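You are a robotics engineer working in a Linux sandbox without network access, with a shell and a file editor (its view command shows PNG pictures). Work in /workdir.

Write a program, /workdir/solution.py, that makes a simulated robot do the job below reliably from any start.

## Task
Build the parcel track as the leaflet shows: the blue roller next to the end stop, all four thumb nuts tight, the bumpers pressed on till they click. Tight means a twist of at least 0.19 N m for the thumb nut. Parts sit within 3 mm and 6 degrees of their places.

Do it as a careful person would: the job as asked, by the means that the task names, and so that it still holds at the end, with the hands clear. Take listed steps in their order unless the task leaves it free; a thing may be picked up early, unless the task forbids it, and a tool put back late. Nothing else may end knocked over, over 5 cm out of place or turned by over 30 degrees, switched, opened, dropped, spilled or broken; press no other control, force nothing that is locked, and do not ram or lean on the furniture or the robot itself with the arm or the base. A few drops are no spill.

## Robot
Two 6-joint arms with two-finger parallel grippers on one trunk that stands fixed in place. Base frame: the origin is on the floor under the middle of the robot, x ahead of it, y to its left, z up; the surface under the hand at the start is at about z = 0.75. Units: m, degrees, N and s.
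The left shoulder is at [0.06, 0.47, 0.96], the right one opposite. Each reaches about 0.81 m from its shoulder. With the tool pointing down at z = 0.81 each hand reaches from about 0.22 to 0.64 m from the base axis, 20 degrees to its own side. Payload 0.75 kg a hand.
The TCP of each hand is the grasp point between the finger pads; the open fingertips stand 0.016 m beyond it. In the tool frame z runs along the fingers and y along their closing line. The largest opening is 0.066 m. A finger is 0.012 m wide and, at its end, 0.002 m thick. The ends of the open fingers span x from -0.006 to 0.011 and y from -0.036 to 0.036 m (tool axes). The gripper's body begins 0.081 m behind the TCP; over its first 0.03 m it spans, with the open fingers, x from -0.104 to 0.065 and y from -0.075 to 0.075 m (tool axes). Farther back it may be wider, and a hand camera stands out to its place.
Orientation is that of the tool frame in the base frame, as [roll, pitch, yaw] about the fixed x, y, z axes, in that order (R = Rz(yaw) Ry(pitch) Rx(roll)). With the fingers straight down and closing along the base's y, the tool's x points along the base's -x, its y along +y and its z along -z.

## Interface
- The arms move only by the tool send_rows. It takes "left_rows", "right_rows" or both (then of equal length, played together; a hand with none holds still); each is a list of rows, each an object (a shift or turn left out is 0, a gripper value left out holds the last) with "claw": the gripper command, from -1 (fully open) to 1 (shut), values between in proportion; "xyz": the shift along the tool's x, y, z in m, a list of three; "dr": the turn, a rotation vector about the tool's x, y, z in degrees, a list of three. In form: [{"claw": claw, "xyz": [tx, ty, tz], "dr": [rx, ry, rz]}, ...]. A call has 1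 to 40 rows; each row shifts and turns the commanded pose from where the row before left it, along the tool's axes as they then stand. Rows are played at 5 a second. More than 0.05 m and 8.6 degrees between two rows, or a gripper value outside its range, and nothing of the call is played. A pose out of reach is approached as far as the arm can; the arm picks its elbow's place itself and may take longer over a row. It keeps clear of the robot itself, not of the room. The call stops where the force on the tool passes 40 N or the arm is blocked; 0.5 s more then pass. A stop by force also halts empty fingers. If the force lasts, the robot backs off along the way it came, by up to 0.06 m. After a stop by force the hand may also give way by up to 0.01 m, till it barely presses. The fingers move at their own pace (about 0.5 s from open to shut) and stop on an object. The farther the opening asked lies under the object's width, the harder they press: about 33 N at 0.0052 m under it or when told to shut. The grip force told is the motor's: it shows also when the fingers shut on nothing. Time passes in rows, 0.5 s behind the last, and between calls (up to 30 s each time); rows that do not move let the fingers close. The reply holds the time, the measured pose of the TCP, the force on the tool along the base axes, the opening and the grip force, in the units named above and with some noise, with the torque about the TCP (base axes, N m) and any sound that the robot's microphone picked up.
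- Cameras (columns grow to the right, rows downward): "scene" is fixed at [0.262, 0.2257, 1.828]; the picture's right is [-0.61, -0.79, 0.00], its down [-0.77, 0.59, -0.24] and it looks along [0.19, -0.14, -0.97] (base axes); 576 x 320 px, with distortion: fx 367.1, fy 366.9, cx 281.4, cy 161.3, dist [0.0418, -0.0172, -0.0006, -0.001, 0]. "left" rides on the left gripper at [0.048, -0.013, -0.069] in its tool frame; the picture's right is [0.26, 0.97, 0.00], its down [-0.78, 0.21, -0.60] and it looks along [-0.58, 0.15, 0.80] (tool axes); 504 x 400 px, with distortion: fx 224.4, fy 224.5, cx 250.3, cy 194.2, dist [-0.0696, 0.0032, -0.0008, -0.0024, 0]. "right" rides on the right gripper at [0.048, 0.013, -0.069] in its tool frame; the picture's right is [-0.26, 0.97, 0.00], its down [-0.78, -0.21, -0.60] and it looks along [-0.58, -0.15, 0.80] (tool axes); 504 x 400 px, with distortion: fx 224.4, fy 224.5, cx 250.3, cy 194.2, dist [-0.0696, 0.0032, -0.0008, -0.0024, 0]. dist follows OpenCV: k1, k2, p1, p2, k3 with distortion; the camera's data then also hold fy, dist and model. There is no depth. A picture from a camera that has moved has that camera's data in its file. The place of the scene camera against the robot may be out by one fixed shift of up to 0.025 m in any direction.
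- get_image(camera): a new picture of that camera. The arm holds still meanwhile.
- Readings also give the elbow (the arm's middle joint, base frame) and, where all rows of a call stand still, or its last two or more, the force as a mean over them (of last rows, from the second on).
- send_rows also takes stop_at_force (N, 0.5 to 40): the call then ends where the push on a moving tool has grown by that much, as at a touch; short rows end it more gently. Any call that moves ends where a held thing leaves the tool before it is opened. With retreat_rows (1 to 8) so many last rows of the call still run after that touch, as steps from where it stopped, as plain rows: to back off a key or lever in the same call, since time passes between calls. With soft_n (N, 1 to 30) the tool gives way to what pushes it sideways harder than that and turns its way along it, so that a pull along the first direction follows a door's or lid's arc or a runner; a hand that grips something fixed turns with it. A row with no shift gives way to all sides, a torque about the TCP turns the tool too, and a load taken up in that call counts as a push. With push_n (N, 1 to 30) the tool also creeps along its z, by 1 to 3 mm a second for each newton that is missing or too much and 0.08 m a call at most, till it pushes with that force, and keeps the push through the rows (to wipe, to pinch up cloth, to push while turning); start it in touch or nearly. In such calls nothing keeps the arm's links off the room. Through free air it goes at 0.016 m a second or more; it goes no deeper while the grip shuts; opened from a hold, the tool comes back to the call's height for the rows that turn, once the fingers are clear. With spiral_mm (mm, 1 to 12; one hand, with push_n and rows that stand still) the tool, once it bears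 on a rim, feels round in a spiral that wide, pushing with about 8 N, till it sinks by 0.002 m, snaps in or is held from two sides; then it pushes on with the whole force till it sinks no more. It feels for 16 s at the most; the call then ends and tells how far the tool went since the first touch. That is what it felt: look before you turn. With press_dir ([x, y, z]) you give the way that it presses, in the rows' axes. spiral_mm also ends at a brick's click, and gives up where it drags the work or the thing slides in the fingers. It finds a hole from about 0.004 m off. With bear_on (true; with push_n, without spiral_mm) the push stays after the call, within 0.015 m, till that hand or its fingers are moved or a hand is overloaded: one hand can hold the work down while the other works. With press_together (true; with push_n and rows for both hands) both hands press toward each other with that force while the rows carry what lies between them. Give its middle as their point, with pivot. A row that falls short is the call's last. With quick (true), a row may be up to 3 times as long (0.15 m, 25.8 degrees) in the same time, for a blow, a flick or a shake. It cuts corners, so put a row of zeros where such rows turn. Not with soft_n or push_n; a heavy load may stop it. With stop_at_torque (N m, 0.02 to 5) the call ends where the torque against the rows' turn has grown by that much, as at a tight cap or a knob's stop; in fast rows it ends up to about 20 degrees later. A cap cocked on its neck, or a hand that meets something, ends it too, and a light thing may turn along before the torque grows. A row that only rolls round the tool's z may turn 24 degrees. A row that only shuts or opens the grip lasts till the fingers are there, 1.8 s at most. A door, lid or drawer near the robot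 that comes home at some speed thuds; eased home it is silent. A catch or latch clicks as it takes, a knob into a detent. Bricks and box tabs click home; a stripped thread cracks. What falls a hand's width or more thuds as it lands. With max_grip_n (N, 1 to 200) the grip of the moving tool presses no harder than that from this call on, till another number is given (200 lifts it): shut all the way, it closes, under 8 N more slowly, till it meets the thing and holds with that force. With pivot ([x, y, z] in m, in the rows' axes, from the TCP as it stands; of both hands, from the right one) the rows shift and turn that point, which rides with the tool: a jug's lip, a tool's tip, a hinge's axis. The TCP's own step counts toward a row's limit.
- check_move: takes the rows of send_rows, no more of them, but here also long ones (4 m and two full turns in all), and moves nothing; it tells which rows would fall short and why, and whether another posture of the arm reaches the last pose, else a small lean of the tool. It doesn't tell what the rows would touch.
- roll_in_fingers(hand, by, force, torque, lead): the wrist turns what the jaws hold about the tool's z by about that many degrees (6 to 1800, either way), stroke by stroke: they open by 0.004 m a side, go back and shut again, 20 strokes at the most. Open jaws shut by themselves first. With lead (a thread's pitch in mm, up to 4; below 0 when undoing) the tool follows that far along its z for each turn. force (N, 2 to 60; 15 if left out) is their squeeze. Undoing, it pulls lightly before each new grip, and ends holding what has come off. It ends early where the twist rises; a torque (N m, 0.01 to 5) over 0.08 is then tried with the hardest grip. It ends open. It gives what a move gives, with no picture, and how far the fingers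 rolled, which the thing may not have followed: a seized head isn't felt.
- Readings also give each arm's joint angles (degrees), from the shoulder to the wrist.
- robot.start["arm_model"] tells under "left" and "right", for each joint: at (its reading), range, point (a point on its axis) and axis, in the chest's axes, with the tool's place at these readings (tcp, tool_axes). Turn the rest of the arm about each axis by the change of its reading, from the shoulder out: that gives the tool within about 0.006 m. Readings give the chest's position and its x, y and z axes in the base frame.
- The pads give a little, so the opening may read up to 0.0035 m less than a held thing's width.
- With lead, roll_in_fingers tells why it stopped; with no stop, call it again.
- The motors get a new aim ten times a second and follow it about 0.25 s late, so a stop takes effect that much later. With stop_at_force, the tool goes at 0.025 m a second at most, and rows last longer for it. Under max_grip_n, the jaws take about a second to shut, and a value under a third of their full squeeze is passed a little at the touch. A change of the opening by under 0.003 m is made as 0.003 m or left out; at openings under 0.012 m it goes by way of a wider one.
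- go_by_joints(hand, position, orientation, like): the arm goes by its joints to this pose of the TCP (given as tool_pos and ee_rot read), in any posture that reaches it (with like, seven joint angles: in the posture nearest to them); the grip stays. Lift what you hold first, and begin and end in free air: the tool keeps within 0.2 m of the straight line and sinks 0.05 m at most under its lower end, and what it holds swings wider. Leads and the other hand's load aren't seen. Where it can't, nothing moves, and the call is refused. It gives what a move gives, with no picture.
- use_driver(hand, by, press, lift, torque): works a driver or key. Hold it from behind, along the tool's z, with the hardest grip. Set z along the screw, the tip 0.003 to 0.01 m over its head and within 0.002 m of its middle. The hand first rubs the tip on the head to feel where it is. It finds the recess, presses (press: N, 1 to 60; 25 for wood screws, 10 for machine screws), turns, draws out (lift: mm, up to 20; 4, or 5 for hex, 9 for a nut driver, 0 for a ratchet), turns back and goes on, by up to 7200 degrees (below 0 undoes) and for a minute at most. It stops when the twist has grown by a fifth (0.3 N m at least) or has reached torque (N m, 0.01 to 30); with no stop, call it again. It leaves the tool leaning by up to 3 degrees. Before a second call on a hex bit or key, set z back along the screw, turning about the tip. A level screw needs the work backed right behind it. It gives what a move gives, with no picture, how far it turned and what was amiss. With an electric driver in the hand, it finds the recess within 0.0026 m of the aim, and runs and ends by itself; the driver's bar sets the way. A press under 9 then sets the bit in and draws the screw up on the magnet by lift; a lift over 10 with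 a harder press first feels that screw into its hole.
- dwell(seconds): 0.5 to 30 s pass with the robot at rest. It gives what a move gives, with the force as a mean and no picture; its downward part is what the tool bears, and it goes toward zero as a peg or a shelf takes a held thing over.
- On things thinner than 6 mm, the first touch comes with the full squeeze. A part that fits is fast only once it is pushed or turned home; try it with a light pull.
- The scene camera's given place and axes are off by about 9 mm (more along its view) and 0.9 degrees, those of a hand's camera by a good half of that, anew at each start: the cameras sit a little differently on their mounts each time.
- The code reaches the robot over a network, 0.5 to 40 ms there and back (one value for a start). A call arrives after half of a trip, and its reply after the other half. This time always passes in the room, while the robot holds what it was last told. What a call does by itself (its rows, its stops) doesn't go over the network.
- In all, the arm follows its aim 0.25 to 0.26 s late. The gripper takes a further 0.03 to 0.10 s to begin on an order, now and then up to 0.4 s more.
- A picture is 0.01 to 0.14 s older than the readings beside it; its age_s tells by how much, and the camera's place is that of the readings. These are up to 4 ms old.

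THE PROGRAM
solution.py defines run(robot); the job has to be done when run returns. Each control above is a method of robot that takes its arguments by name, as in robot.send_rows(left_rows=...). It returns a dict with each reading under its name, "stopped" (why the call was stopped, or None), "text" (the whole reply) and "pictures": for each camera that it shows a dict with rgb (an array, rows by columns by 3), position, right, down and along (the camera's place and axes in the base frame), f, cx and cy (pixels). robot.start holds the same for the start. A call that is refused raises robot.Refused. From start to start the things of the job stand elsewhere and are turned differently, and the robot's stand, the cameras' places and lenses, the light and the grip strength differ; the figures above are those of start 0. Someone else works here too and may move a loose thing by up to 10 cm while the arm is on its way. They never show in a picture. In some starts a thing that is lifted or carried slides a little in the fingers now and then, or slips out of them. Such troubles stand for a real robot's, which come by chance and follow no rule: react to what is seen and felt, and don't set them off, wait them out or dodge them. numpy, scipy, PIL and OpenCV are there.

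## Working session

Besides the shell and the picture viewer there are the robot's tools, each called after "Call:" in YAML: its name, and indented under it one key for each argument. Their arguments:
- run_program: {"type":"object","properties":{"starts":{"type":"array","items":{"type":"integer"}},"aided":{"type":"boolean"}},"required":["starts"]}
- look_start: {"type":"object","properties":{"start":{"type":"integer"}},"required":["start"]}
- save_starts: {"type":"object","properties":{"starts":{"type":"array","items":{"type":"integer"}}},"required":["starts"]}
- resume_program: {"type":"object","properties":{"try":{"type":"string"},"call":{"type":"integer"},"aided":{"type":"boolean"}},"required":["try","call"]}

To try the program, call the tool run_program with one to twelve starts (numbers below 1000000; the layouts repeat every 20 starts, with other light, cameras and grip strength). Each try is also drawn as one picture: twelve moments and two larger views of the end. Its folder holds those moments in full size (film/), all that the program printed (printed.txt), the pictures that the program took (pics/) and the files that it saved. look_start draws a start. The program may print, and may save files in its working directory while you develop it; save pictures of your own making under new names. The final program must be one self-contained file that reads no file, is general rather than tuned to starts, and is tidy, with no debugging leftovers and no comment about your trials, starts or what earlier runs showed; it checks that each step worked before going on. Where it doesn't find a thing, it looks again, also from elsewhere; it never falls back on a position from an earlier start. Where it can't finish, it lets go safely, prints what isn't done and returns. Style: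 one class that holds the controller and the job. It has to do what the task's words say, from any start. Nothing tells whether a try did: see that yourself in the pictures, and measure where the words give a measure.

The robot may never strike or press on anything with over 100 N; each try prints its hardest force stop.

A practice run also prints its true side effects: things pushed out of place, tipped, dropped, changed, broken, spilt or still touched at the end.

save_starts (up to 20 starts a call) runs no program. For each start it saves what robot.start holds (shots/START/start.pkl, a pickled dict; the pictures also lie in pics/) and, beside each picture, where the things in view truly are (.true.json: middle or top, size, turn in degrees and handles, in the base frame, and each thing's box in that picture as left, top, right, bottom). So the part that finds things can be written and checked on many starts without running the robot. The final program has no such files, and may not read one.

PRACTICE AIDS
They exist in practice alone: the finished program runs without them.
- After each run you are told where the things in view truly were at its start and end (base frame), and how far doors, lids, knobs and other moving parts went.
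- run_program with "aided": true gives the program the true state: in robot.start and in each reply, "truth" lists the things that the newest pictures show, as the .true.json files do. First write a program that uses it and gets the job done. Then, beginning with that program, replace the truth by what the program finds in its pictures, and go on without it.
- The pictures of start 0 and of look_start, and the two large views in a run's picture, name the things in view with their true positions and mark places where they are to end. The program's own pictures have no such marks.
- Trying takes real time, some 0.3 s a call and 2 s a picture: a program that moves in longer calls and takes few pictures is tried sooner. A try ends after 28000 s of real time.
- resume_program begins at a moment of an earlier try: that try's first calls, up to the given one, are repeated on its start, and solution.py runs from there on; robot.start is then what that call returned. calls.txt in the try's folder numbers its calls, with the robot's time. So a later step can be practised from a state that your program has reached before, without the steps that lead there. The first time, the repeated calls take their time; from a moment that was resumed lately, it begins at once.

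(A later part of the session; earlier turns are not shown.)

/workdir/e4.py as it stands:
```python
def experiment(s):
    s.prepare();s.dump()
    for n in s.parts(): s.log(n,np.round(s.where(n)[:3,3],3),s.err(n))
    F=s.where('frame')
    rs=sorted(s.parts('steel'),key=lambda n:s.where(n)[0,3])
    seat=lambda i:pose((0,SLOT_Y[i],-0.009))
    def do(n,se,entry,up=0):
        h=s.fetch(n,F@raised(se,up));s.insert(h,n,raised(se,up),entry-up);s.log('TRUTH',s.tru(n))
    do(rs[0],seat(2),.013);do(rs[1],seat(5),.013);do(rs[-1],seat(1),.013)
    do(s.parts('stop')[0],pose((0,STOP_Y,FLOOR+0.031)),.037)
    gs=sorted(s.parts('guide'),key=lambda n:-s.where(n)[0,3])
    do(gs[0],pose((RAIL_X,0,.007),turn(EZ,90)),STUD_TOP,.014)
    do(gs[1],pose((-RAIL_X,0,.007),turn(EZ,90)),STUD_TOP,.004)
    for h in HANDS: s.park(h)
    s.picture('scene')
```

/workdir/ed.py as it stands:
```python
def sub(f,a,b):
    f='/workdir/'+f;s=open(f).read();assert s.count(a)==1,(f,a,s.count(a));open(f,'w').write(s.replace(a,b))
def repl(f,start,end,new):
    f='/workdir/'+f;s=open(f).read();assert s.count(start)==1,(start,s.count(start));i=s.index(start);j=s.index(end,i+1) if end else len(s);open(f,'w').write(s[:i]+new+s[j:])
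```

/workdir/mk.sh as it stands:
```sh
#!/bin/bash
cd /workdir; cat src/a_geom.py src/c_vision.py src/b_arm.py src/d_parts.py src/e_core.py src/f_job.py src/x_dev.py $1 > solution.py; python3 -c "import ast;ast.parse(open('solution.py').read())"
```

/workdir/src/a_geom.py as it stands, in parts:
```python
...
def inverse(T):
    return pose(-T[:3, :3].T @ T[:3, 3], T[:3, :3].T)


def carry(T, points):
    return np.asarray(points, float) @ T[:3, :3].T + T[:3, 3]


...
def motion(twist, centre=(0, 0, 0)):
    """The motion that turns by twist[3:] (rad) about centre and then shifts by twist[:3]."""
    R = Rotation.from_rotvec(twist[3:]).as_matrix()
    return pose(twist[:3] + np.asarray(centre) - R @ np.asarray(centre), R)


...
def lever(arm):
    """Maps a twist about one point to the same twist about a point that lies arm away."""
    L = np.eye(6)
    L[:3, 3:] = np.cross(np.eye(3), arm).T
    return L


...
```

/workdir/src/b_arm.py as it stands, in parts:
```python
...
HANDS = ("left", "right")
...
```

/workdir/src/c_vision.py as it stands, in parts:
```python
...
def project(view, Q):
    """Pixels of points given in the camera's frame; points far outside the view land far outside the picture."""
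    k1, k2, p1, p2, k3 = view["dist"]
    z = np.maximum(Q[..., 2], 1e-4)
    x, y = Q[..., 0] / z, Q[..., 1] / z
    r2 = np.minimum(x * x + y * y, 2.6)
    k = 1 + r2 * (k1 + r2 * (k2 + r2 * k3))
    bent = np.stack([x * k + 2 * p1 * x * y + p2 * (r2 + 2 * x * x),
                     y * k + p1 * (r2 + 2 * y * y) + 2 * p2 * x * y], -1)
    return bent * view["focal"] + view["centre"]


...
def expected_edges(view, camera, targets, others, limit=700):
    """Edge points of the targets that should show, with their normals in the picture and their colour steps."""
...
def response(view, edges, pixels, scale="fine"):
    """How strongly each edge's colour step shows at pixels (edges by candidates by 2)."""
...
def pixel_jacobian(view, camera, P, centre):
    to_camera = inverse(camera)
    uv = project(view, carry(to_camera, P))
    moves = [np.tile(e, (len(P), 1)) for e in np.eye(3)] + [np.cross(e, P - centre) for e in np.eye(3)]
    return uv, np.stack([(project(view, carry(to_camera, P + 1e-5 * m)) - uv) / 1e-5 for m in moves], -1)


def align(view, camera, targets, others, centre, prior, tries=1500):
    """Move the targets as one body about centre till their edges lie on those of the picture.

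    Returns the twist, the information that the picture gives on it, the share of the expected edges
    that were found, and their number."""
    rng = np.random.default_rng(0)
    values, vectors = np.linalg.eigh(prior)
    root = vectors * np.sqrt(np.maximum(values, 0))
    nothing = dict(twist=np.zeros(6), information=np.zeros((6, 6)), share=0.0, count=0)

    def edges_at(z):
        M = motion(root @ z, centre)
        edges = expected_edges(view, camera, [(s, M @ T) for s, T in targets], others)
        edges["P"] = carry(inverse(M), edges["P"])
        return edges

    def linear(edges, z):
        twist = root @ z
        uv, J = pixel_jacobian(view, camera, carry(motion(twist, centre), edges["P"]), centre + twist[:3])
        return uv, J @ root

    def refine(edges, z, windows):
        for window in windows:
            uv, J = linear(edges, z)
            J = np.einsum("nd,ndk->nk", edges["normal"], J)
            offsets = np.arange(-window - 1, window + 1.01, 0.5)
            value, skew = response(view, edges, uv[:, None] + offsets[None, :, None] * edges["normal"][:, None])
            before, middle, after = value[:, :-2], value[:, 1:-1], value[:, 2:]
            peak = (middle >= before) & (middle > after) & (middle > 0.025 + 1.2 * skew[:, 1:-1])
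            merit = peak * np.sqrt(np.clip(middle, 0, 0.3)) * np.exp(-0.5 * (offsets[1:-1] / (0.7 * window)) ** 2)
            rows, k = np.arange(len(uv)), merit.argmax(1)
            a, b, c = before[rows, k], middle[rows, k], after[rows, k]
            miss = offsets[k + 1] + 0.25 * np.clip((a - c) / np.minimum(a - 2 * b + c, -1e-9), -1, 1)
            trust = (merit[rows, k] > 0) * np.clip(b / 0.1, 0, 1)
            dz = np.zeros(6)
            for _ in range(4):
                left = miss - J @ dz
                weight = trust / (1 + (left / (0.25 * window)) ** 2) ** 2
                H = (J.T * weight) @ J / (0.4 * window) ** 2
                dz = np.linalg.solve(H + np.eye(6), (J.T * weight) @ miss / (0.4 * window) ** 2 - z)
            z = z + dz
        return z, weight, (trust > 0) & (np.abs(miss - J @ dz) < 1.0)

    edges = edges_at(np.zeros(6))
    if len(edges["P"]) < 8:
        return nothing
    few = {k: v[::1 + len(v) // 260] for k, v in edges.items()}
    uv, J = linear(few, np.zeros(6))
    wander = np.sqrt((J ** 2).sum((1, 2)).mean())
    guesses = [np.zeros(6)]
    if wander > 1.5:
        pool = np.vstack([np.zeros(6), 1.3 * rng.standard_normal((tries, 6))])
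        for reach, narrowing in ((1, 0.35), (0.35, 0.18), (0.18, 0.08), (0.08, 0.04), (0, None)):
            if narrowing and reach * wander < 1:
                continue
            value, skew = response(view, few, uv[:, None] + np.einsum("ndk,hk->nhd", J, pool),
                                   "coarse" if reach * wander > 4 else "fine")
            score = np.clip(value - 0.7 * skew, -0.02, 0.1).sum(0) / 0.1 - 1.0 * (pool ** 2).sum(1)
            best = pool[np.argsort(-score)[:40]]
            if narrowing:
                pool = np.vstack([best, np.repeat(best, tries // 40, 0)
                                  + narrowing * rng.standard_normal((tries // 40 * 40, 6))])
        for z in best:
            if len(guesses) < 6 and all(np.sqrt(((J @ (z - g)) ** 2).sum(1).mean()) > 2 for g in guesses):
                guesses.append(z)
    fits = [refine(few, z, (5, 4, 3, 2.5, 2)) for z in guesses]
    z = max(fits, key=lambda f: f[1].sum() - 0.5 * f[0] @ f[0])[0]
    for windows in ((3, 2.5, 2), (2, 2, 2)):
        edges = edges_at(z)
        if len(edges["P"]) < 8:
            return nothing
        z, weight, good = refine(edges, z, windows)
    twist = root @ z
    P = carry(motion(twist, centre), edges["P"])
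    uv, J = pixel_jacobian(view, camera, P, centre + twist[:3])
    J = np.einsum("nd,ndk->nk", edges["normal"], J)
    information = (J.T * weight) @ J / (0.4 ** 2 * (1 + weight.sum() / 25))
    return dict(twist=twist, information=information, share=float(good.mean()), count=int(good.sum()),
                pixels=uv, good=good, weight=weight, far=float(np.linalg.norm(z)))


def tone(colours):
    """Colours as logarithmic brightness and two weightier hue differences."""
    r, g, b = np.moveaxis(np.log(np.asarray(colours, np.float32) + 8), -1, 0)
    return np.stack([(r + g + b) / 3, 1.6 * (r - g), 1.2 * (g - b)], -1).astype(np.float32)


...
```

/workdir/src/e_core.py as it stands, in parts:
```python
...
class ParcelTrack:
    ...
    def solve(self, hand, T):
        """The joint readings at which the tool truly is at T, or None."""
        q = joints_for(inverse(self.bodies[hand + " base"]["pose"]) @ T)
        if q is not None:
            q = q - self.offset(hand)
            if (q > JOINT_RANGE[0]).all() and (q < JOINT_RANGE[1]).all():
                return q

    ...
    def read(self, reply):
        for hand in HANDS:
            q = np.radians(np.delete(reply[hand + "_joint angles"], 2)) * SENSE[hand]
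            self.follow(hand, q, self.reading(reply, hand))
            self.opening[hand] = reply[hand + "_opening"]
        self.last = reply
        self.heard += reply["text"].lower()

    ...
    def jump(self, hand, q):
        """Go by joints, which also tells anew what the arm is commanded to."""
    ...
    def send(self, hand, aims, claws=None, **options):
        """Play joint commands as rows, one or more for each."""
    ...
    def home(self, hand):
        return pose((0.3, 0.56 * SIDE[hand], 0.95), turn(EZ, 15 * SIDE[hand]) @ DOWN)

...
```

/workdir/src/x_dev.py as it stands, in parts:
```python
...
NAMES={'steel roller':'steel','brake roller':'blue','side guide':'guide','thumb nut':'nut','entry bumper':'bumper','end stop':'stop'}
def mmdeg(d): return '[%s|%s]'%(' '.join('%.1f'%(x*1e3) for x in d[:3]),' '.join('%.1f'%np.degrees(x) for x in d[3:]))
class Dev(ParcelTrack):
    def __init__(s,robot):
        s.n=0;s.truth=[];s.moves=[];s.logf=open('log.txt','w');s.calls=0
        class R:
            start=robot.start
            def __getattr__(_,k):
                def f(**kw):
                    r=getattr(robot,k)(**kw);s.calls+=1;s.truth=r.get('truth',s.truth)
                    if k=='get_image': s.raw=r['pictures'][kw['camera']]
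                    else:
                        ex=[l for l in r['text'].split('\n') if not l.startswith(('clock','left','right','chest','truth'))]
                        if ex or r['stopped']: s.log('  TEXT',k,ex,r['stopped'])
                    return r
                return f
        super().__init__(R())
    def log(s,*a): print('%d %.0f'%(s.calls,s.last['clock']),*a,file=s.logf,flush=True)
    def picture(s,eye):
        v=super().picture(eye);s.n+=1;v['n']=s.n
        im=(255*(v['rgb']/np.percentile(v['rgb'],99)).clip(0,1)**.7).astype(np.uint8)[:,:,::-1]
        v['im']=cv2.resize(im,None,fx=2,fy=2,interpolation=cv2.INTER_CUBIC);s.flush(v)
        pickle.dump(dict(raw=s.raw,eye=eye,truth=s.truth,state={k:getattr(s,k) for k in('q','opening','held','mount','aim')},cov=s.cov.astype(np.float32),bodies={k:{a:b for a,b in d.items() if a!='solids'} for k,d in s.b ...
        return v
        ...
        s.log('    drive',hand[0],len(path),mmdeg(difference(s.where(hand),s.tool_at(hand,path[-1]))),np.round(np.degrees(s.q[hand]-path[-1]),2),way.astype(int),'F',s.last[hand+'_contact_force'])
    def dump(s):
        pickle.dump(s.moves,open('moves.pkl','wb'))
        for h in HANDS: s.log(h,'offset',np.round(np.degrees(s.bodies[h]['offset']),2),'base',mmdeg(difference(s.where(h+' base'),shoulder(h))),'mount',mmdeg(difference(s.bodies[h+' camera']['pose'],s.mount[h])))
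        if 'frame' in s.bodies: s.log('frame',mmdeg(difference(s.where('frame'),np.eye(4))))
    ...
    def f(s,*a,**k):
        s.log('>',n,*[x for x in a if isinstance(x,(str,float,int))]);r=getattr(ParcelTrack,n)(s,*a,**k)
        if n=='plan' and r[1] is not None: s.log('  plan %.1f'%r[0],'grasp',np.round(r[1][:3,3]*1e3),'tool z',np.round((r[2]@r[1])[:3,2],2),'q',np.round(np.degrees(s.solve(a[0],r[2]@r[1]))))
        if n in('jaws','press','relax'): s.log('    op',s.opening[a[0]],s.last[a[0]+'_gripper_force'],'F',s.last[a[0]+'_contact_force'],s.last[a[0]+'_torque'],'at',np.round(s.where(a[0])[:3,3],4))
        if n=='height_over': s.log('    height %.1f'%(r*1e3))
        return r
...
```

```bash
cd /workdir && python3 - <<'E'
from ed import *
repl('src/c_vision.py','def align(','def tone(','''def align(view, camera, targets, others, centre, prior, tries=1500):
    """Move the targets as one body about centre till their edges lie on those of the picture.

    Returns the twist, the information that the picture gives on it, the share of the expected edges
    that were found, and their number."""
    rng = np.random.default_rng(0)
    values, vectors = np.linalg.eigh(prior)
    root = vectors * np.sqrt(np.maximum(values, 0))
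    nothing = dict(twist=np.zeros(6), information=np.zeros((6, 6)), share=0.0, count=0)

    def linear(edges, z):
        twist = root @ z
        return pixel_jacobian(view, camera, carry(motion(twist, centre), edges["P"]), centre + twist[:3])

    def edges_at(z):
        """The edges to expect; those that alone pin down some direction count for more."""
        M = motion(root @ z, centre)
        edges = expected_edges(view, camera, [(s, M @ T) for s, T in targets], others)
        edges["P"] = carry(inverse(M), edges["P"])
        J = np.einsum("nd,ndk->nk", edges["normal"], linear(edges, z)[1]) @ root
        leverage = (J @ np.linalg.inv(J.T @ J + 0.25 * len(J) * np.eye(6) + 1e-9 * np.eye(6)) * J).sum(1)
        edges["worth"] = 0.4 + 0.6 * np.minimum(leverage * len(J) / (leverage.sum() + 1e-9), 4)
        return edges

    def refine(edges, z, windows):
        for window in windows:
            uv, J = linear(edges, z)
            J = np.einsum("nd,ndk->nk", edges["normal"], J) @ root
            offsets = np.arange(-window - 1, window + 1.01, 0.5)
            value, skew = response(view, edges, uv[:, None] + offsets[None, :, None] * edges["normal"][:, None])
            before, middle, after = value[:, :-2], value[:, 1:-1], value[:, 2:]
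            peak = (middle >= before) & (middle > after) & (middle > 0.025 + 1.2 * skew[:, 1:-1])
            merit = peak * np.sqrt(np.clip(middle, 0, 0.3)) * np.exp(-0.5 * (offsets[1:-1] / (0.7 * window)) ** 2)
            rows, k = np.arange(len(uv)), merit.argmax(1)
            a, b, c = before[rows, k], middle[rows, k], after[rows, k]
            miss = offsets[k + 1] + 0.25 * np.clip((a - c) / np.minimum(a - 2 * b + c, -1e-9), -1, 1)
            trust = (merit[rows, k] > 0) * np.clip(b / 0.1, 0, 1)
            dz = np.zeros(6)
            for _ in range(4):
                left = miss - J @ dz
                weight = trust / (1 + (left / (0.25 * window)) ** 2) ** 2
                H = (J.T * weight) @ J / (0.4 * window) ** 2
                dz = np.linalg.solve(H + np.eye(6), (J.T * weight) @ miss / (0.4 * window) ** 2 - z)
            z = z + dz
        return z, weight, (trust > 0) & (np.abs(miss - J @ dz) < 1.0)

    edges = edges_at(np.zeros(6))
    if len(edges["P"]) < 8:
        return nothing
    few = {k: v[::1 + len(v) // 260] for k, v in edges.items()}
    J = linear(few, np.zeros(6))[1] @ root
    wander = np.sqrt((J ** 2).sum((1, 2)).mean())
    guesses = [np.zeros(6)]
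    if wander > 1.5:
        Q = carry(inverse(camera), few["P"]).astype(np.float32)
        moves = (np.array([lever(arm)[:3] for arm in few["P"] - centre]) @ root).astype(np.float32)
        moves = np.einsum("dc,ndk->nkc", camera[:3, :3].astype(np.float32), moves)
        pool = np.vstack([np.zeros(6), 1.3 * rng.standard_normal((tries, 6))])
        for reach, narrowing in ((1, 0.35), (0.35, 0.18), (0.18, 0.08), (0.08, 0.04), (0, None)):
            if narrowing and reach * wander < 1:
                continue
            value, skew = response(view, few, project(view, Q[:, None] + pool.astype(np.float32) @ moves),
                                   "coarse" if reach * wander > 4 else "fine")
            score = few["worth"] @ np.clip(value - 0.7 * skew, -0.02, 0.1) / 0.1 - (pool ** 2).sum(1)
            best = pool[np.argsort(-score)[:40]]
            if narrowing:
                pool = np.vstack([best, np.repeat(best, tries // 40, 0)
                                  + narrowing * rng.standard_normal((tries // 40 * 40, 6))])
        for z in best:
            if len(guesses) < 6 and all(np.sqrt(((J @ (z - g)) ** 2).sum(1).mean()) > 2 for g in guesses):
                guesses.append(z)
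    fits = [refine(few, z, (5, 4, 3, 2.5, 2)) for z in guesses]
    z = max(fits, key=lambda f: f[1] @ few["worth"] - 0.5 * f[0] @ f[0])[0]
    for windows in ((3, 2.5, 2), (2, 2, 2)):
        edges = edges_at(z)
        if len(edges["P"]) < 8:
            return nothing
        z, weight, good = refine(edges, z, windows)
    uv, J = linear(edges, z)
    J = np.einsum("nd,ndk->nk", edges["normal"], J)
    information = (J.T * weight) @ J / (0.4 ** 2 * (1 + weight.sum() / 25))
    return dict(twist=root @ z, information=information, share=float(np.average(good, weights=edges["worth"])),
                count=int(good.sum()), pixels=uv, good=good, far=float(np.linalg.norm(z)))


''')
sub('src/c_vision.py','''    k1, k2, p1, p2, k3 = view["dist"]
''','''    k1, k2, p1, p2, k3 = view["dist"].tolist()
''')
E
python3 t26.py .013 | tail -14
```

```text
007_start7/v017 0 dx [-0.1 -0.2 -0.2 -0.1 -0.2] dy [ 1.2 -0.2 -0.3 -0.4 -0.3] share 0.70
007_start7/v017 1 dx [-0.2 -0.2 -0.3 -0.3 -0.2] dy [-0.3 -0.2 -0.2 -0.3 -0.2] share 0.61
007_start7/v021 1 dx [-0.2 -0.3 -0.4 -0.4 -0.4] dy [0.1 0.2 0.2 0.4 0.2] share 0.63
007_start7/v021 2 dx [-0.2 -0.2 -0.2 -0.2 -0.2] dy [ 0.9  1.   1.   0.  -0.7] share 0.64
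007_start7/v021 3 dx [-0.3 -0.4 -0.3 -0.3 -0.4] dy [0.9 0.9 0.9 0.9 0.9] share 0.73
007_start11/v017 0 dx [-2.2 -2.3 -2.3 -2.3 -2.3] dy [-0.3  0.4  0.3  0.4  0.4] share 0.64
007_start11/v017 1 dx [-2.4 -2.5 -2.5 -2.4 -2.5] dy [0.8 0.9 0.8 0.8 0.9] share 0.73
006_start11/v017 5 dx [-0.2 -0.2 -0.2 -0.2 -0.2] dy [-0.4 -0.3 -0.3 -0.3 -0.4] share 0.63
006_start11/v017 6 dx [ 0.1 -0.  -0.   0.   0. ] dy [-0.5 10.3 -0.4 -0.4 -0.4] share 0.70
006_start11/v018 5 dx [-0.1 -0.   0.  -0.   0.1] dy [-0.3 -0.3 -0.3 -0.3 -0.3] share 0.56
006_start11/v018 6 dx [1.  0.7 0.8 0.8 0.7] dy [-0.7 -0.6 -0.6 -0.6 -0.6] share 0.58
006_start11/v020 4 dx [-0.7 -0.7 -0.6 -0.7 -0.7] dy [1.3 1.3 1.3 1.3 1.3] share 0.68
006_start7/v019 6 dx [ 0.1 11.5  0.1  0.1  0.1] dy [1.6 2.2 1.6 1.5 1.3] share 0.47
bad 2 65 18.118977546691895
```

```bash
cd /workdir && sed -i 's/-0.009))/-0.008))/; s/,\.013)/,.012)/g' e4.py && cat e4.py | sed -n 5,12p && ./mk.sh e4.py
```

```text
    rs=sorted(s.parts('steel'),key=lambda n:s.where(n)[0,3])
    seat=lambda i:pose((0,SLOT_Y[i],-0.008))
    def do(n,se,entry,up=0):
        h=s.fetch(n,F@raised(se,up));s.insert(h,n,raised(se,up),entry-up);s.log('TRUTH',s.tru(n))
    do(rs[0],seat(2),.012);do(rs[1],seat(5),.012);do(rs[-1],seat(1),.012)
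    do(s.parts('stop')[0],pose((0,STOP_Y,FLOOR+0.031)),.037)
    gs=sorted(s.parts('guide'),key=lambda n:-s.where(n)[0,3])
    do(gs[0],pose((RAIL_X,0,.007),turn(EZ,90)),STUD_TOP,.014)
```

Call:
run_program:
  starts: [7,11]
  aided: true

```text
start 7: the program ran to its end; ended at 231 s after 114 calls; force stops 0; side effects: none; picture: runs/008_start7/film.png
truly, at the start (base frame, m): steel roller middle [0.449, 0.295, 0.771], turned 0.0 degrees; steel roller middle [0.245, 0.295, 0.771], turned 0.0 degrees; steel roller middle [0.5, 0.295, 0.771], turned 0.0 degrees; steel roller middle [0.296, 0.295, 0.771], turned 0.0 degrees; steel roller middle [0.551, 0.295, 0.771], turned 0.0 degrees; steel roller middle [0.398, 0.295, 0.771], turned 0.0 degrees; brake roller middle [0.347, 0.295, 0.771], turned 0.0 degrees; end stop middle [0.4, -0.43, 0.789], turned -90.0 degrees; side guide middle [0.322, -0.05, 0.765], turned -90.0 degrees; side guide middle [0.234, -0.07, 0.765], turned -83.0 degrees; entry bumper middle [0.515, -0.3, 0.769], turned -90.0 degrees; thumb nut middle [0.43, -0.3, 0.767], turned -90.0 degrees; thumb nut middle [0.432, -0.385, 0.767], turned 170.0 degrees; entry bumper middle [0.515, -0.362, 0.769], turned -90.0 degrees; thumb nut middle [0.355, -0.3, 0.767], turned -90.0 degrees; thumb nut middle [0.321, -0.382, 0.767], turned 34.0 degrees
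truly, at the end (base frame, m): steel roller middle [0.449, 0.295, 0.771], turned 0.0 degrees; steel roller middle [0.459, 0.005, 0.796], turned -90.0 degrees; steel roller middle [0.5, 0.295, 0.771], turned 0.0 degrees; steel roller middle [0.461, -0.132, 0.796], turned -90.0 degrees; steel roller middle [0.551, 0.295, 0.771], turned 180.0 degrees; steel roller middle [0.398, 0.295, 0.771], turned 0.0 degrees; brake roller middle [0.347, 0.295, 0.771], turned 0.0 degrees; end stop middle [0.4, -0.43, 0.789], turned -90.0 degrees; side guide middle [0.322, -0.05, 0.765], turned -90.0 degrees; side guide middle [0.234, -0.07, 0.765], turned -83.0 degrees; entry bumper middle [0.515, -0.3, 0.769], turned -90.0 degrees; thumb nut middle [0.43, -0.3, 0.767], turned -90.0 degrees; thumb nut middle [0.432, -0.385, 0.767], turned 170.0 degrees; entry bumper middle [0.515, -0.362, 0.769], turned -90.0 degrees; thumb nut middle [0.355, -0.3, 0.767], turned -90.0 degrees; thumb nut middle [0.321, -0.382, 0.767], turned 34.0 degrees
RuntimeError: the grip on steel 4 failed

start 11: the program ran to its end; ended at 352 s after 202 calls; force stops 0; side effects: rt stop is still touched; picture: runs/008_start11/film.png
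truly, at the start (base frame, m): steel roller middle [0.599, 0.295, 0.771], turned 0.0 degrees; steel roller middle [0.395, 0.295, 0.771], turned 0.0 degrees; steel roller middle [0.65, 0.295, 0.771], turned 0.0 degrees; steel roller middle [0.446, 0.295, 0.771], turned 0.0 degrees; steel roller middle [0.701, 0.295, 0.771], turned 0.0 degrees; steel roller middle [0.548, 0.295, 0.771], turned 0.0 degrees; brake roller middle [0.497, 0.295, 0.771], turned 0.0 degrees; end stop middle [0.55, -0.43, 0.789], turned -90.0 degrees; side guide middle [0.472, -0.05, 0.765], turned -90.0 degrees; side guide middle [0.388, -0.034, 0.765], turned -98.0 degrees; entry bumper middle [0.665, -0.3, 0.769], turned -90.0 degrees; thumb nut middle [0.58, -0.3, 0.767], turned -90.0 degrees; thumb nut middle [0.58, -0.362, 0.767], turned -90.0 degrees; entry bumper middle [0.665, -0.362, 0.769], turned -90.0 degrees; thumb nut middle [0.505, -0.3, 0.767], turned -90.0 degrees; thumb nut middle [0.401, -0.332, 0.767], turned -12.0 degrees
truly, at the end (base frame, m): steel roller middle [0.599, 0.295, 0.771], turned 0.0 degrees; steel roller middle [0.611, 0.006, 0.796], turned -90.0 degrees; steel roller middle [0.65, 0.295, 0.771], turned 0.0 degrees; steel roller middle [0.612, -0.132, 0.796], turned 90.0 degrees; steel roller middle [0.61, 0.052, 0.796], turned -90.0 degrees; steel roller middle [0.548, 0.295, 0.771], turned 0.0 degrees; brake roller middle [0.497, 0.295, 0.771], turned 0.0 degrees; end stop middle [0.606, -0.221, 0.855], turned -90.0 degrees; side guide middle [0.472, -0.05, 0.765], turned -90.0 degrees; side guide middle [0.388, -0.034, 0.765], turned -98.0 degrees; entry bumper middle [0.665, -0.3, 0.769], turned -90.0 degrees; thumb nut middle [0.58, -0.3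, 0.767], turned -90.0 degrees; thumb nut middle [0.58, -0.362, 0.767], turned -90.0 degrees; entry bumper middle [0.665, -0.362, 0.769], turned -90.0 degrees; thumb nut middle [0.401, -0.332, 0.767], turned -12.0 degrees; track frame middle [0.61, -0.04, 0.792], turned -90.0 degrees
RuntimeError: stop 1 does not go into its place
```

```bash
cd /workdir && cat > lg.sh <<'E'
#!/bin/bash
# lg.sh run from to : compact log between call numbers
awk -v a=$2 -v b=$3 '$1+0>=a && $1+0<=b' runs/$1/log.txt | grep -vE "> (plan|travel|height_over|jaws|relax|park)" | sed -E 's/ \[[-0-9. ]+\] \[[-01 ]+\] F/ F/; s/ +/ /g; s/ [0-9.]+s$//' | cut -c1-${4:-150}
E
chmod +x lg.sh; ./lg.sh 008_start7 54 114
```

```text
54 112 drive l 1 [-0.5 -0.9 -2.8|0.3 0.2 -0.5] F [-5.1, 5.2, -0.2]
55 112 v020 l frame ok 0.77 86 [0.0 -0.1 0.1|0.0 -0.1 -0.0] far 0.4
55 112 v020 l steel 1 ok 0.64 95 [0.0 0.0 0.0|0.0 -0.0 0.0] far 0.3 [ 3.2 2.2 -1. ]
56 114 drive l 1 [0.9 -0.2 -0.1|-0.2 -0.1 0.2] F [12.4, -13.2, -3.9]
57 115 drive l 1 [0.9 -1.0 0.4|-0.3 -0.2 0.3] F [11.4, -12.2, -4.0]
58 116 drive l 1 [0.1 -0.6 0.2|-0.3 -0.1 -0.1] F [5.7, -6.8, -0.8]
59 116 v021 l frame ok 0.65 84 [-0.0 0.0 0.3|0.0 0.0 -0.0] far 0.5
59 116 v021 l steel 1 ok 0.61 89 [-0.0 0.0 -0.0|0.0 -0.0 0.0] far 0.2 [ 2.7 2.1 -0.8]
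60 118 drive l 6 [0.7 -1.1 7.7|-0.3 -0.3 0.3] F [-0.6, 1.0, 1.8]
60 118 height 6.7
60 118 > press left 3
61 120 op 0.025 32.2 F [2.8, -2.6, 1.5] [0.08, 0.09, -0.01] at [0.4638 0.0106 0.8052]
61 120 height -0.2
61 120 > release left steel 1
62 121 op 0.025 31.8 F [-3.8, 3.6, -2.8] [-0.18, -0.1, 0.06] at [0.4636 0.0105 0.8058]
63 122 op 0.034 0.0 F [-3.7, 3.9, -1.7] [-0.17, -0.07, 0.01] at [0.4641 0.01 0.8081]
64 124 drive l 6 [-0.3 -1.2 4.1|-0.3 -0.3 0.1] F [10.7, -10.7, -1.7]
65 124 v022 l frame ok 0.71 207 [0.2 0.3 0.0|-0.0 0.1 0.1] far 0.8
65 124 v022 l steel 1 ok 0.55 96 [-1.5 0.1 0.1|0.0 -0.2 0.1] far 1.1 [3. 2.8 0.1]
65 124 TRUTH {'centre': [0.459, 0.005, 0.796], 'yaw': -90.0, 'tilt': 90, 'foot_top_z': [0.783, 0.809]}
65 124 > fetch steel 3
65 124 plan 4.7 grasp [-25. 0. 9.] tool z [-0.07 -0.34 -0.94] q [-18. 14. 139. -39. 32. 113.]
65 124 plan 1.9 grasp [-25. 0. 9.] tool z [-0.07 -0.34 -0.94] q [-18. 14. 139. -39. 32. 113.]
65 124 plan 1.0 grasp [-25. 0. 9.] tool z [ 0.34 0. -0.94] q [ 49. 35. 91. -27. 43. 70.]
65 124 plan 3.8 grasp [-25. 0. 9.] tool z [ 0.34 -0.5 -0.8 ] q [-59. 65. 39. 5. 40. -61.]
65 124 > pick left steel 3
66 131 drive l 24 [7.5 -2.2 6.2|-0.2 -1.0 0.2] F [0.8, 0.1, 2.9]
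67 131 v023 l frame ok 0.53 129 [-2.8 -0.3 -1.9|0.1 0.3 -0.3] far 0.9
67 131 v023 l steel 3 ok 0.60 104 [0.4 -3.9 -0.2|-0.2 0.0 0.4] far 0.9 [ 3.3 2.4 -0. ]
67 131 > grip left steel 3
68 134 drive l 3 [0.7 -1.0 0.3|-0.4 -0.1 -0.5] F [1.2, -0.3, 3.3]
69 135 drive l 1 [-0.9 0.6 -1.5|0.3 -0.0 -0.0] F [2.7, 0.5, -0.3]
70 136 drive l 1 [3.7 -1.0 1.2|-0.0 -0.2 0.2] F [-1.3, -0.2, -2.6]
71 137 drive l 1 [1.9 -0.2 0.6|-0.3 0.1 0.6] F [3.7, -1.3, -1.4]
72 138 drive l 1 [0.3 1.0 -0.3|0.1 0.3 0.1] F [3.8, -0.9, -2.0]
73 139 drive l 5 [-1.6 0.7 0.4|0.4 -0.1 0.3] F [1.6, -0.6, 2.9]
74 140 drive l 1 [0.6 -0.3 -0.9|-0.1 -0.2 -0.1] F [-2.8, 0.7, 1.2]
75 141 drive l 1 [-0.5 0.2 -0.5|-0.1 0.5 0.4] F [0.6, -0.9, -4.2]
76 143 op 0.025 32.1 F [-1.3, 0.3, 0.5] [0.03, -0.06, 0.06] at [0.2998 0.3224 0.78 ]
77 144 drive l 4 [-0.7 1.5 -2.1|0.2 0.5 0.2] F [-0.3, 0.0, -5.1]
77 144 > hand_over left right steel 3
78 152 drive l 34 [1.7 0.7 26.9|0.4 -0.4 0.5] F [0.2, -1.0, 1.3]
79 152 v024 l frame ok 0.52 143 [0.9 0.3 -0.4|0.2 0.0 0.0] far 1.0
79 152 v024 l steel 3 ok 0.60 114 [-0.3 -0.5 0.1|0.6 0.0 -0.3] far 1.0 [3.2 1.9 0.7]
80 159 drive r 25 [1.7 0.8 -0.1|-0.1 -0.2 -0.2] F [-5.3, -4.3, 0.6]
81 161 drive r 5 [-0.6 -0.3 -0.3|-0.4 0.1 -0.2] F [-4.5, -7.6, -0.2]
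82 161 v025 r frame ok 0.56 140 [-1.0 0.4 -0.2|0.0 0.2 -0.2] far 1.1
82 161 v025 r steel 3 ok 0.57 110 [1.6 -0.3 -1.5|0.2 -0.2 0.0] far 2.8 [3.7 0.5 0.1]
82 161 > grip right steel 3
83 163 drive r 3 [0.2 -0.0 0.6|-0.0 -0.0 0.2] F [1.5, 1.0, 3.4]
84 165 drive r 5 [-0.2 -0.3 -0.7|0.3 0.2 0.0] F [1.3, 0.5, 2.1]
85 166 op 0.025 31.8 F [0.6, 0.8, 3.3] [-0.09, 0.03, 0.09] at [ 0.2972 -0.0243 0.8391]
86 168 op 0.043 0.0 F [0.4, 2.0, 1.5] [0.03, 0.1, -0.13] at [0.2876 0.0263 0.8377]
87 170 drive l 5 [0.9 -1.4 21.2|0.2 -0.3 -0.3] F [2.1, -6.9, -4.4]
88 171 drive l 4 [-2.9 2.0 14.4|1.4 0.2 -0.1] F [0.4, -7.5, -3.2]
89 178 drive l 30 [-4.1 4.1 18.9|0.3 0.5 0.9] F [0.7, -0.1, -3.1]
89 178 > insert right steel 3 0.012
89 178 > line_up right steel 3 0.012 0.0012
90 186 drive r 31 [-2.2 -0.3 -2.2|-0.2 0.3 0.1] F [0.7, 1.2, 1.9]
91 186 v026 r frame ok 0.60 143 [0.7 -1.3 0.1|-0.1 0.0 -0.1] far 1.1
91 186 v026 r steel 3 ok 0.67 126 [-1.4 -0.2 0.3|0.0 -5.6 -0.3] far 3.1 [ 2.6 1.9 -0.4]
92 189 drive r 4 [-1.8 0.1 -1.1|0.0 0.3 -0.1] F [-6.7, -5.8, -0.6]
93 190 drive r 1 [0.3 0.8 -0.5|0.1 -0.0 -0.2] F [-4.3, -2.9, -0.6]
94 191 drive r 1 [0.0 0.5 -0.6|0.0 0.1 0.0] F [4.9, 5.9, -4.8]
95 191 v027 r frame ok 0.63 142 [0.2 -0.2 -0.0|0.0 -0.0 0.0] far 0.5
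95 191 v027 r steel 3 ok 0.58 119 [-0.0 -0.0 0.2|0.0 -0.1 0.0] far 0.7 [2.7 1.3 0.1]
96 194 drive r 6 [0.0 -0.0 0.8|-0.3 0.0 -0.1] F [-1.1, -1.0, 3.9]
96 194 height -0.2
96 194 height -0.2
96 194 > release right steel 3
97 194 op 0.0248 31.5 F [-1.7, -1.6, -2.1] [0.15, -0.26, 0.06] at [ 0.4406 -0.1303 0.8049]
98 196 op 0.0338 0.0 F [0.5, 0.7, -1.3] [0.15, -0.06, 0.01] at [ 0.4412 -0.1307 0.8051]
99 198 drive r 6 [0.8 0.6 -0.4|0.1 -0.3 0.2] F [0.3, 0.4, -5.0]
100 198 v028 r frame ok 0.62 182 [0.1 -0.0 0.0|0.0 -0.1 -0.0] far 0.5
100 198 v028 r steel 3 ok 0.67 123 [0.4 -0.2 -0.2|-0.0 -0.2 -0.1] far 0.6 [ 2.8 1.6 -0.1]
100 198 TRUTH {'centre': [0.461, -0.132, 0.796], 'yaw': -90.0, 'tilt': 90, 'foot_top_z': [0.779, 0.813]}
100 198 > fetch steel 4
100 198 plan 1.6 grasp [ 2. 0. 12.] tool z [ 0.21 -0. -0.98] q [-22. 40. 85. 9. 44. 69.]
101 206 drive r 23 [0.1 1.1 1.0|-0.3 -0.2 0.2] F [5.8, -1.8, -0.2]
101 206 > pick left steel 4
102 212 drive l 28 [-5.6 5.3 10.8|1.3 0.3 0.5] F [1.2, -0.5, 3.0]
103 212 v029 l frame ok 0.45 149 [0.0 0.3 -0.9|0.1 -0.1 0.0] far 0.9
103 212 v029 l steel 4 ok 0.52 102 [-0.6 -1.4 -0.0|0.1 0.0 -0.4] far 0.3 [ 2.4 4.7 -0. ]
103 212 > grip left steel 4
104 215 drive l 4 [-1.5 0.3 15.1|-0.0 0.1 0.3] F [-6.2, 2.8, 1.8]
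105 217 drive l 4 [-2.2 0.7 14.4|0.1 0.2 -0.0] F [0.4, -0.4, 2.6]
106 218 drive l 3 [-2.8 0.9 13.8|0.1 0.3 0.1] F [0.4, -0.3, 2.1]
107 220 drive l 3 [-2.2 1.4 14.5|0.2 0.1 0.1] F [-3.4, 0.9, 1.0]
108 221 drive l 3 [-1.9 1.7 14.7|0.2 0.0 0.3] F [-5.4, 3.4, 0.8]
109 224 drive l 8 [-0.9 -0.4 15.3|0.3 -0.1 -0.1] F [-6.1, 1.6, 3.2]
110 226 drive l 4 [1.7 0.2 16.5|0.2 -0.5 0.0] F [-1.6, 0.9, 2.1]
111 227 drive l 4 [-3.1 2.2 11.7|0.2 0.3 -0.1] F [1.3, -0.7, 0.9]
112 229 op 0.0 25.2 F [-0.3, 1.0, 7.8] [0.09, 0.16, 0.07] at [0.5495 0.2985 0.8002]
113 230 op 0.034 0.1 F [-2.8, 0.3, 2.2] [-0.04, -0.13, -0.05] at [0.5489 0.2995 0.797 ]
114 232 drive l 3 [-0.4 3.6 17.9|0.3 0.3 0.4] F [6.2, -1.9, -4.8]
114 232 Traceback (most recent call last):
114 232 left offset [ 1.1 -0.17 0.31 -3.09 -0.57 -3.84 0.02 0. -0.02 -0.08 -0. 0.08] base [-0.3 3.2 -1.1|0.0 -0.3 0.0] mount [5.0 0.1 -8.9|0.4 -0.7 -0
114 232 right offset [-1.1 0.09 0.01 4.02 -0.79 -6.74 0. 0. -0. 0. 0. -0. ] base [0.4 -3.4 1.4|0.2 0.0 -0.0] mount [2.8 0.2 -7.0|-0.1 -0.3 -0.3]
114 232 frame [463.3 -38.3 804.0|0.0 0.0 0.1]
```

```bash
cd /workdir && awk '$1+0>=41 && $1+0<=89' runs/008_start7/log.txt | grep "drive l" | sed -E 's/ +/ /g' | cut -c1-140; sed -n 76,80p runs/008_start7/calls.txt | cut -c1-300; n=$(grep "fetch stop" runs/008_start11/log.txt | cut -d' ' -f1); ./lg.sh 008_start11 $n $((n+32))
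```

```text
41 93 drive l 1 [-0.1 0.3 -0.3|0.0 -0.0 0.0] [-0.01 0.03 0.05 0.09 -0.08 -0.09] [ 0 1 1 -1 -1 0] F [1.0, -1.7, 3.3]
43 96 drive l 4 [-1.8 0.6 -1.7|-0.1 0.4 -0.6] [ 0.06 0.22 0.23 -0.47 -0.16 1.08] [ 0 -1 -1 1 1 -1] F [-0.1, -1.0, -6.5]
44 103 drive l 29 [-2.2 3.3 -7.4|0.5 0.8 0.4] [ 0.11 0.13 1.1 -0.17 -0.33 -0.18] [-1 1 1 -1 -1 1] F [0.5, -0.8, 0.4]
46 105 drive l 1 [-1.5 2.3 -5.8|0.5 0.1 -0.0] [-0.05 0. 1.03 0.28 -0.58 0.03] [ 1 1 -1 -1 1 1] F [-10.2, 9.5, -0.1]
47 106 drive l 2 [0.7 -0.6 -0.5|0.4 0.3 -0.4] [ 0. 0.99 -1.92 0.12 1.47 0. ] [ 1 0 -1 -1 1 0] F [-10.3, 10.2, -1.0]
48 107 drive l 1 [-0.6 0.5 -2.1|0.0 0.5 0.1] [ 0.09 0.22 -0.02 -0.32 0.14 0.02] [ 0 -1 1 -1 -1 0] F [11.1, -12.0, -4.6]
49 108 drive l 1 [-0.4 1.9 -1.7|0.4 0.3 -0.1] [0.08 0.1 0.05 0.08 0.34 0.05] [-1 -1 0 1 -1 0] F [1.0, -1.6, -6.2]
51 109 drive l 1 [0.8 1.0 0.3|0.0 -0.3 -0.1] [ 0.06 -0.24 0.41 0.18 -0.32 0.23] [-1 -1 -1 0 -1 0] F [8.6, -8.6, -3.8]
52 110 drive l 1 [-1.1 -0.1 -6.0|0.1 0.2 0.3] [-0.09 0.35 0.46 -0.03 -0.66 -0.2 ] [-1 1 -1 -1 1 -1] F [-7.2, 7.9, 0.3]
53 111 drive l 2 [1.4 0.0 2.3|-0.2 -0.2 0.3] [ 0.08 -0.23 0.04 0.04 -0.17 -0.22] [ 1 -1 -1 0 1 1] F [12.4, -13.2, -4.3]
54 112 drive l 1 [-0.5 -0.9 -2.8|0.3 0.2 -0.5] [-0.09 0.79 -1.07 0.07 0.71 0.22] [-1 1 0 0 1 1] F [-5.1, 5.2, -0.2]
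56 114 drive l 1 [0.9 -0.2 -0.1|-0.2 -0.1 0.2] [ 0.07 0.06 -0.06 -0.07 -0.17 -0.1 ] [ 1 -1 1 0 -1 -1] F [12.4, -13.2, -3.9]
57 115 drive l 1 [0.9 -1.0 0.4|-0.3 -0.2 0.3] [-0. -0.05 0.07 -0.05 -0.45 -0.2 ] [-1 -1 1 0 1 0] F [11.4, -12.2, -4.0]
58 116 drive l 1 [0.1 -0.6 0.2|-0.3 -0.1 -0.1] [ 0. -0.11 0.22 -0.16 -0.34 0.21] [ 0 1 -1 0 1 1] F [5.7, -6.8, -0.8]
60 118 drive l 6 [0.7 -1.1 7.7|-0.3 -0.3 0.3] [-0.06 -0.68 -0.12 0.16 0.29 -0.46] [ 0 1 1 0 -1 1] F [-0.6, 1.0, 1.8]
64 124 drive l 6 [-0.3 -1.2 4.1|-0.3 -0.3 0.1] [-0.1 -0.5 0.24 -0.02 -0.21 -0.12] [ 1 -1 1 0 1 0] F [10.7, -10.7, -1.7]
66 131 drive l 24 [7.5 -2.2 6.2|-0.2 -1.0 0.2] [-0.04 -0.58 -1.12 0.59 0.44 -0.96] [ 1 1 1 -1 -1 1] F [0.8, 0.1, 2.9]
68 134 drive l 3 [0.7 -1.0 0.3|-0.4 -0.1 -0.5] [ 0.1 0.15 -0.18 -0.55 0.24 1.01] [-1 1 1 -1 -1 1] F [1.2, -0.3, 3.3]
69 135 drive l 1 [-0.9 0.6 -1.5|0.3 -0.0 -0.0] [-0.12 0.12 0.21 0.14 -0.38 -0.11] [-1 -1 1 1 -1 -1] F [2.7, 0.5, -0.3]
70 136 drive l 1 [3.7 -1.0 1.2|-0.0 -0.2 0.2] [ 0.02 0.13 -0.65 0.29 0.2 -0.57] [ 1 -1 -1 -1 1 0] F [-1.3, -0.2, -2.6]
71 137 drive l 1 [1.9 -0.2 0.6|-0.3 0.1 0.6] [ 0.31 0.1 -0.23 -0.5 0.19 0.12] [ 0 -1 1 -1 -1 1] F [3.7, -1.3, -1.4]
72 138 drive l 1 [0.3 1.0 -0.3|0.1 0.3 0.1] [ 0.18 0.13 -0.16 0.38 0.25 -0.35] [-1 -1 1 1 -1 0] F [3.8, -0.9, -2.0]
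73 139 drive l 5 [-1.6 0.7 0.4|0.4 -0.1 0.3] [-0.25 -0.4 0.43 0.4 -0.43 -0.85] [-1 1 1 -1 -1 1] F [1.6, -0.6, 2.9]
74 140 drive l 1 [0.6 -0.3 -0.9|-0.1 -0.2 -0.1] [ 0.01 0.22 -0.03 -0.47 -0.24 0.59] [ 1 1 -1 -1 1 1] F [-2.8, 0.7, 1.2]
75 141 drive l 1 [-0.5 0.2 -0.5|-0.1 0.5 0.4] [ 0.14 0.22 -0.12 0.03 0.34 -0.4 ] [ 0 -1 0 1 1 -1] F [0.6, -0.9, -4.2]
77 144 drive l 4 [-0.7 1.5 -2.1|0.2 0.5 0.2] [ 0.26 0.47 -0.04 0.09 0.12 -0.03] [ 0 -1 -1 1 1 -1] F [-0.3, 0.0, -5.1]
78 152 drive l 34 [1.7 0.7 26.9|0.4 -0.4 0.5] [ 0.02 -3.79 -0.23 -5.58 0.63 6.98] [-1 1 1 1 -1 -1] F [0.2, -1.0, 1.3]
87 170 drive l 5 [0.9 -1.4 21.2|0.2 -0.3 -0.3] [ 0.06 -2.76 -0.74 -3.58 0.54 5.46] [-1 -1 1 -1 1 1] F [2.1, -6.9, -4.4]
88 171 drive l 4 [-2.9 2.0 14.4|1.4 0.2 -0.1] [-0.44 -2.59 -0.76 -5.73 0.75 7.32] [ 1 -1 1 1 -1 -1] F [0.4, -7.5, -3.2]
89 178 drive l 30 [-4.1 4.1 18.9|0.3 0.5 0.9] [ 0.79 -1.61 -2.38 0.52 4.31 -0.28] [ 1 -1 -1 -1 1 1] F [0.7, -0.1, -3.1]
76 142.6 s send_rows
77 144.2 s send_rows
78 152.0 s send_rows
79 152.0 s get_image
80 159.0 s send_rows
134 259 v033 l frame ok 0.63 188 [0.2 -0.0 0.0|0.0 0.0 0.0] far 0.7
134 259 v033 l steel 5 ok 0.70 119 [1.0 0.3 -0.3|0.0 -0.4 -0.1] far 1.3 [ 4.9 0.5 -0.2]
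134 259 TRUTH {'centre': [0.61, 0.052, 0.796], 'yaw': -90.0, 'tilt': 90, 'foot_top_z': [0.778, 0.814]}
134 259 > fetch stop 1
134 259 plan 0.5 grasp [ 1. 0. 29.] tool z [ 0.17 -0. -0.98] q [ 5. 33. 91. -2. 47. 8.]
135 266 drive l 29 [-1.5 -0.7 -1.0|-0.3 -0.6 -0.1] F [5.9, 2.6, 0.0]
135 266 > pick right stop 1
136 270 drive r 16 [-0.8 -0.9 -2.5|-0.0 0.5 0.0] F [-6.0, -0.9, 1.1]
137 270 v034 r frame ok 0.80 38 [0.1 -0.2 0.1|-0.1 -0.1 0.0] far 0.3
137 270 v034 r stop 1 ok 0.58 74 [-2.0 1.5 -1.4|0.2 0.4 0.3] far 1.4 [ 3.7 -1.2 -0. ]
137 270 > grip right stop 1
138 272 drive r 2 [3.2 0.7 2.8|-0.0 -0.7 -0.1] F [0.2, 0.2, 2.4]
139 273 drive r 1 [-1.4 0.4 -0.6|-0.1 0.2 -0.1] F [-2.2, 0.2, 1.0]
140 274 drive r 1 [-1.9 1.0 -0.8|0.1 0.3 -0.2] F [-1.8, 0.3, 1.7]
141 275 drive r 1 [-0.2 1.1 -0.7|0.1 -0.0 -0.1] F [-5.8, -0.8, 1.9]
142 276 drive r 1 [0.4 -0.8 0.4|-0.3 0.1 0.1] F [1.1, 0.9, -1.7]
143 278 drive r 5 [1.2 -0.0 1.0|-0.0 -0.4 0.2] F [0.1, -0.2, 2.5]
144 278 drive r 1 [0.9 -0.2 0.2|0.0 -0.3 0.1] F [-1.9, 0.1, 1.3]
145 279 drive r 1 [0.5 -0.3 -0.1|0.0 -0.3 -0.3] F [1.1, 0.3, 2.3]
146 281 op 0.0051 32.7 F [0.3, -1.4, 2.7] [-0.08, 0.05, 0.07] at [ 0.5553 -0.4314 0.8181]
147 282 drive r 4 [-4.7 -0.1 -6.1|-0.1 1.0 -0.2] F [1.5, 0.1, -5.6]
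147 282 > insert right stop 1 0.037
147 282 > line_up right stop 1 0.037 0.0012
148 286 drive r 15 [-1.3 3.6 0.2|0.1 0.4 0.4] F [-13.1, -6.5, -1.8]
149 286 v035 r frame ok 0.80 160 [0.7 -0.6 0.8|-0.0 -0.0 -0.2] far 0.9
149 286 v035 r stop 1 ok 0.87 66 [0.0 -0.3 -0.4|0.2 -0.5 0.3] far 0.8 [ 3.5 0.4 -2. ]
150 288 drive r 3 [-0.6 -0.8 0.0|-0.1 0.0 0.1] F [4.1, 1.0, 1.3]
151 290 drive r 1 [-0.3 -1.7 -1.3|-0.1 0.1 -0.0] F [-6.8, -3.6, 0.8]
152 290 drive r 1 [0.8 -1.3 -1.1|-0.1 0.1 -0.1] F [-13.9, -6.1, -2.7]
153 291 drive r 1 [0.5 -1.4 -1.9|-0.2 0.1 -0.1] F [4.3, 2.4, -3.3]
154 291 v036 r frame ok 0.79 140 [-0.0 -0.3 0.1|-0.0 -0.0 -0.0] far 0.5
154 291 v036 r stop 1 ok 0.91 70 [0.0 -0.2 -0.5|0.1 -0.1 -0.0] far 0.9 [ 4. -0.4 -3. ]
155 293 drive r 1 [-0.0 -1.0 -1.4|-0.2 0.2 0.0] F [2.0, 0.3, -4.5]
156 294 drive r 1 [-0.3 0.7 1.0|-0.1 0.1 0.0] F [9.1, 3.9, -3.8]
157 295 drive r 1 [0.5 1.2 3.3|-0.0 -0.1 0.0] F [-1.0, 0.1, -4.4]
158 296 drive r 1 [1.6 0.4 3.7|0.1 -0.4 -0.0] F [12.7, 6.1, -0.9]
159 296 v037 r frame ok 0.79 153 [-0.2 0.1 -0.1|-0.0 0.0 -0.0] far 0.5
159 296 v037 r stop 1 ok 0.88 68 [0.0 -0.1 -0.2|-0.0 -0.0 -0.0] far 0.6 [ 4.2 0.6 -2.9]
160 297 drive r 1 [0.7 -0.3 -1.1|-0.0 -0.2 0.0] F [16.0, 8.1, -0.7]
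161 298 drive r 1 [2.2 -0.1 3.2|0.1 -0.5 -0.1] F [1.7, 0.9, -4.4]
162 299 drive r 1 [-0.6 -0.5 0.7|0.2 -0.2 -0.1] F [14.6, 7.0, -1.1]
163 300 drive r 1 [-0.8 -0.5 -0.0|0.2 -0.1 -0.1] F [-8.4, -4.8, -0.7]
164 300 v038 r frame ok 0.79 151 [0.4 -0.1 0.2|0.0 -0.1 -0.1] far 0.5
164 300 v038 r stop 1 ok 0.91 71 [0.0 -0.1 -0.2|-0.0 0.1 -0.1] far 0.7 [ 3.4 -0.3 -2.9]
165 304 drive r 14 [4.4 0.0 20.3|0.7 -1.4 0.1] F [-1.2, 0.0, 18.5]
165 304 height 19.3
165 304 > press right 3
166 306 op 0.0051 33.1 F [-9.4, -4.9, 18.5] [0.08, -0.25, 0.02] at [ 0.6201 -0.2215 0.8482]
166 306 height 19.4
```

```bash
cd /workdir && python3 - <<'E'
from ed import *
sub('src/x_dev.py',"if not l.startswith(('clock','left','right','chest','truth'))]","if l.split(':')[0].replace('left_','').replace('right_','') not in STD]")
sub('src/x_dev.py',"def mmdeg","STD='clock,tool_pos,ee_rot,contact_force,torque,opening,gripper_force,joint angles,elbow,chest position,chest axes,truth,'.split(',')\ndef mmdeg")
sub('src/x_dev.py',"    def dump(s):","""    def send(s,hand,aims,claws=None,**k):
        q0=s.q[hand];a0=s.aim[hand];super().send(hand,aims,claws,**k)
        s.sends.append(dict(hand=hand,q0=q0,a0=a0,aims=aims,q=s.q[hand],F=s.last[hand+'_contact_force'],T=s.last[hand+'_torque'],t=s.last['clock'],call=s.calls,held=s.held[hand],op=s.opening[hand]))
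    def dump(s):
        pickle.dump(s.sends,open('sends.pkl','wb'))""")
sub('src/x_dev.py',"s.moves=[];","s.moves=[];s.sends=[];")
E
cat > e5.py <<'E'
def experiment(s):
    for h in HANDS: s.jump(h,s.solve(h,s.home(h)))
    h='right'
    for q in (np.radians([35,50,55,-10,50,40]),np.radians([25,15,115,10,45,-20])):
        s.jump(h,q);a=s.aim[h].copy()
        u=np.radians([.05,.15,.15,.1,.12,.12])
        for d,n in((1,14),(-1,18),(1,18)):
            for i in range(n):
                a=a+d*u;s.send(h,[a,a])
            for t in (1,3):
                s.read(s.robot.dwell(seconds=t));s.sends.append(dict(s.sends[-1],q=s.q[h],t=s.last['clock'],dwell=t))
        for d in (-20,4,4,20,-20,20,-30):
            b=a+d*u;s.send(h,[b,b]);a=b
        s.jump(h,s.solve(h,s.home(h)))
E
./mk.sh e5.py
```

```text
(no output)
```

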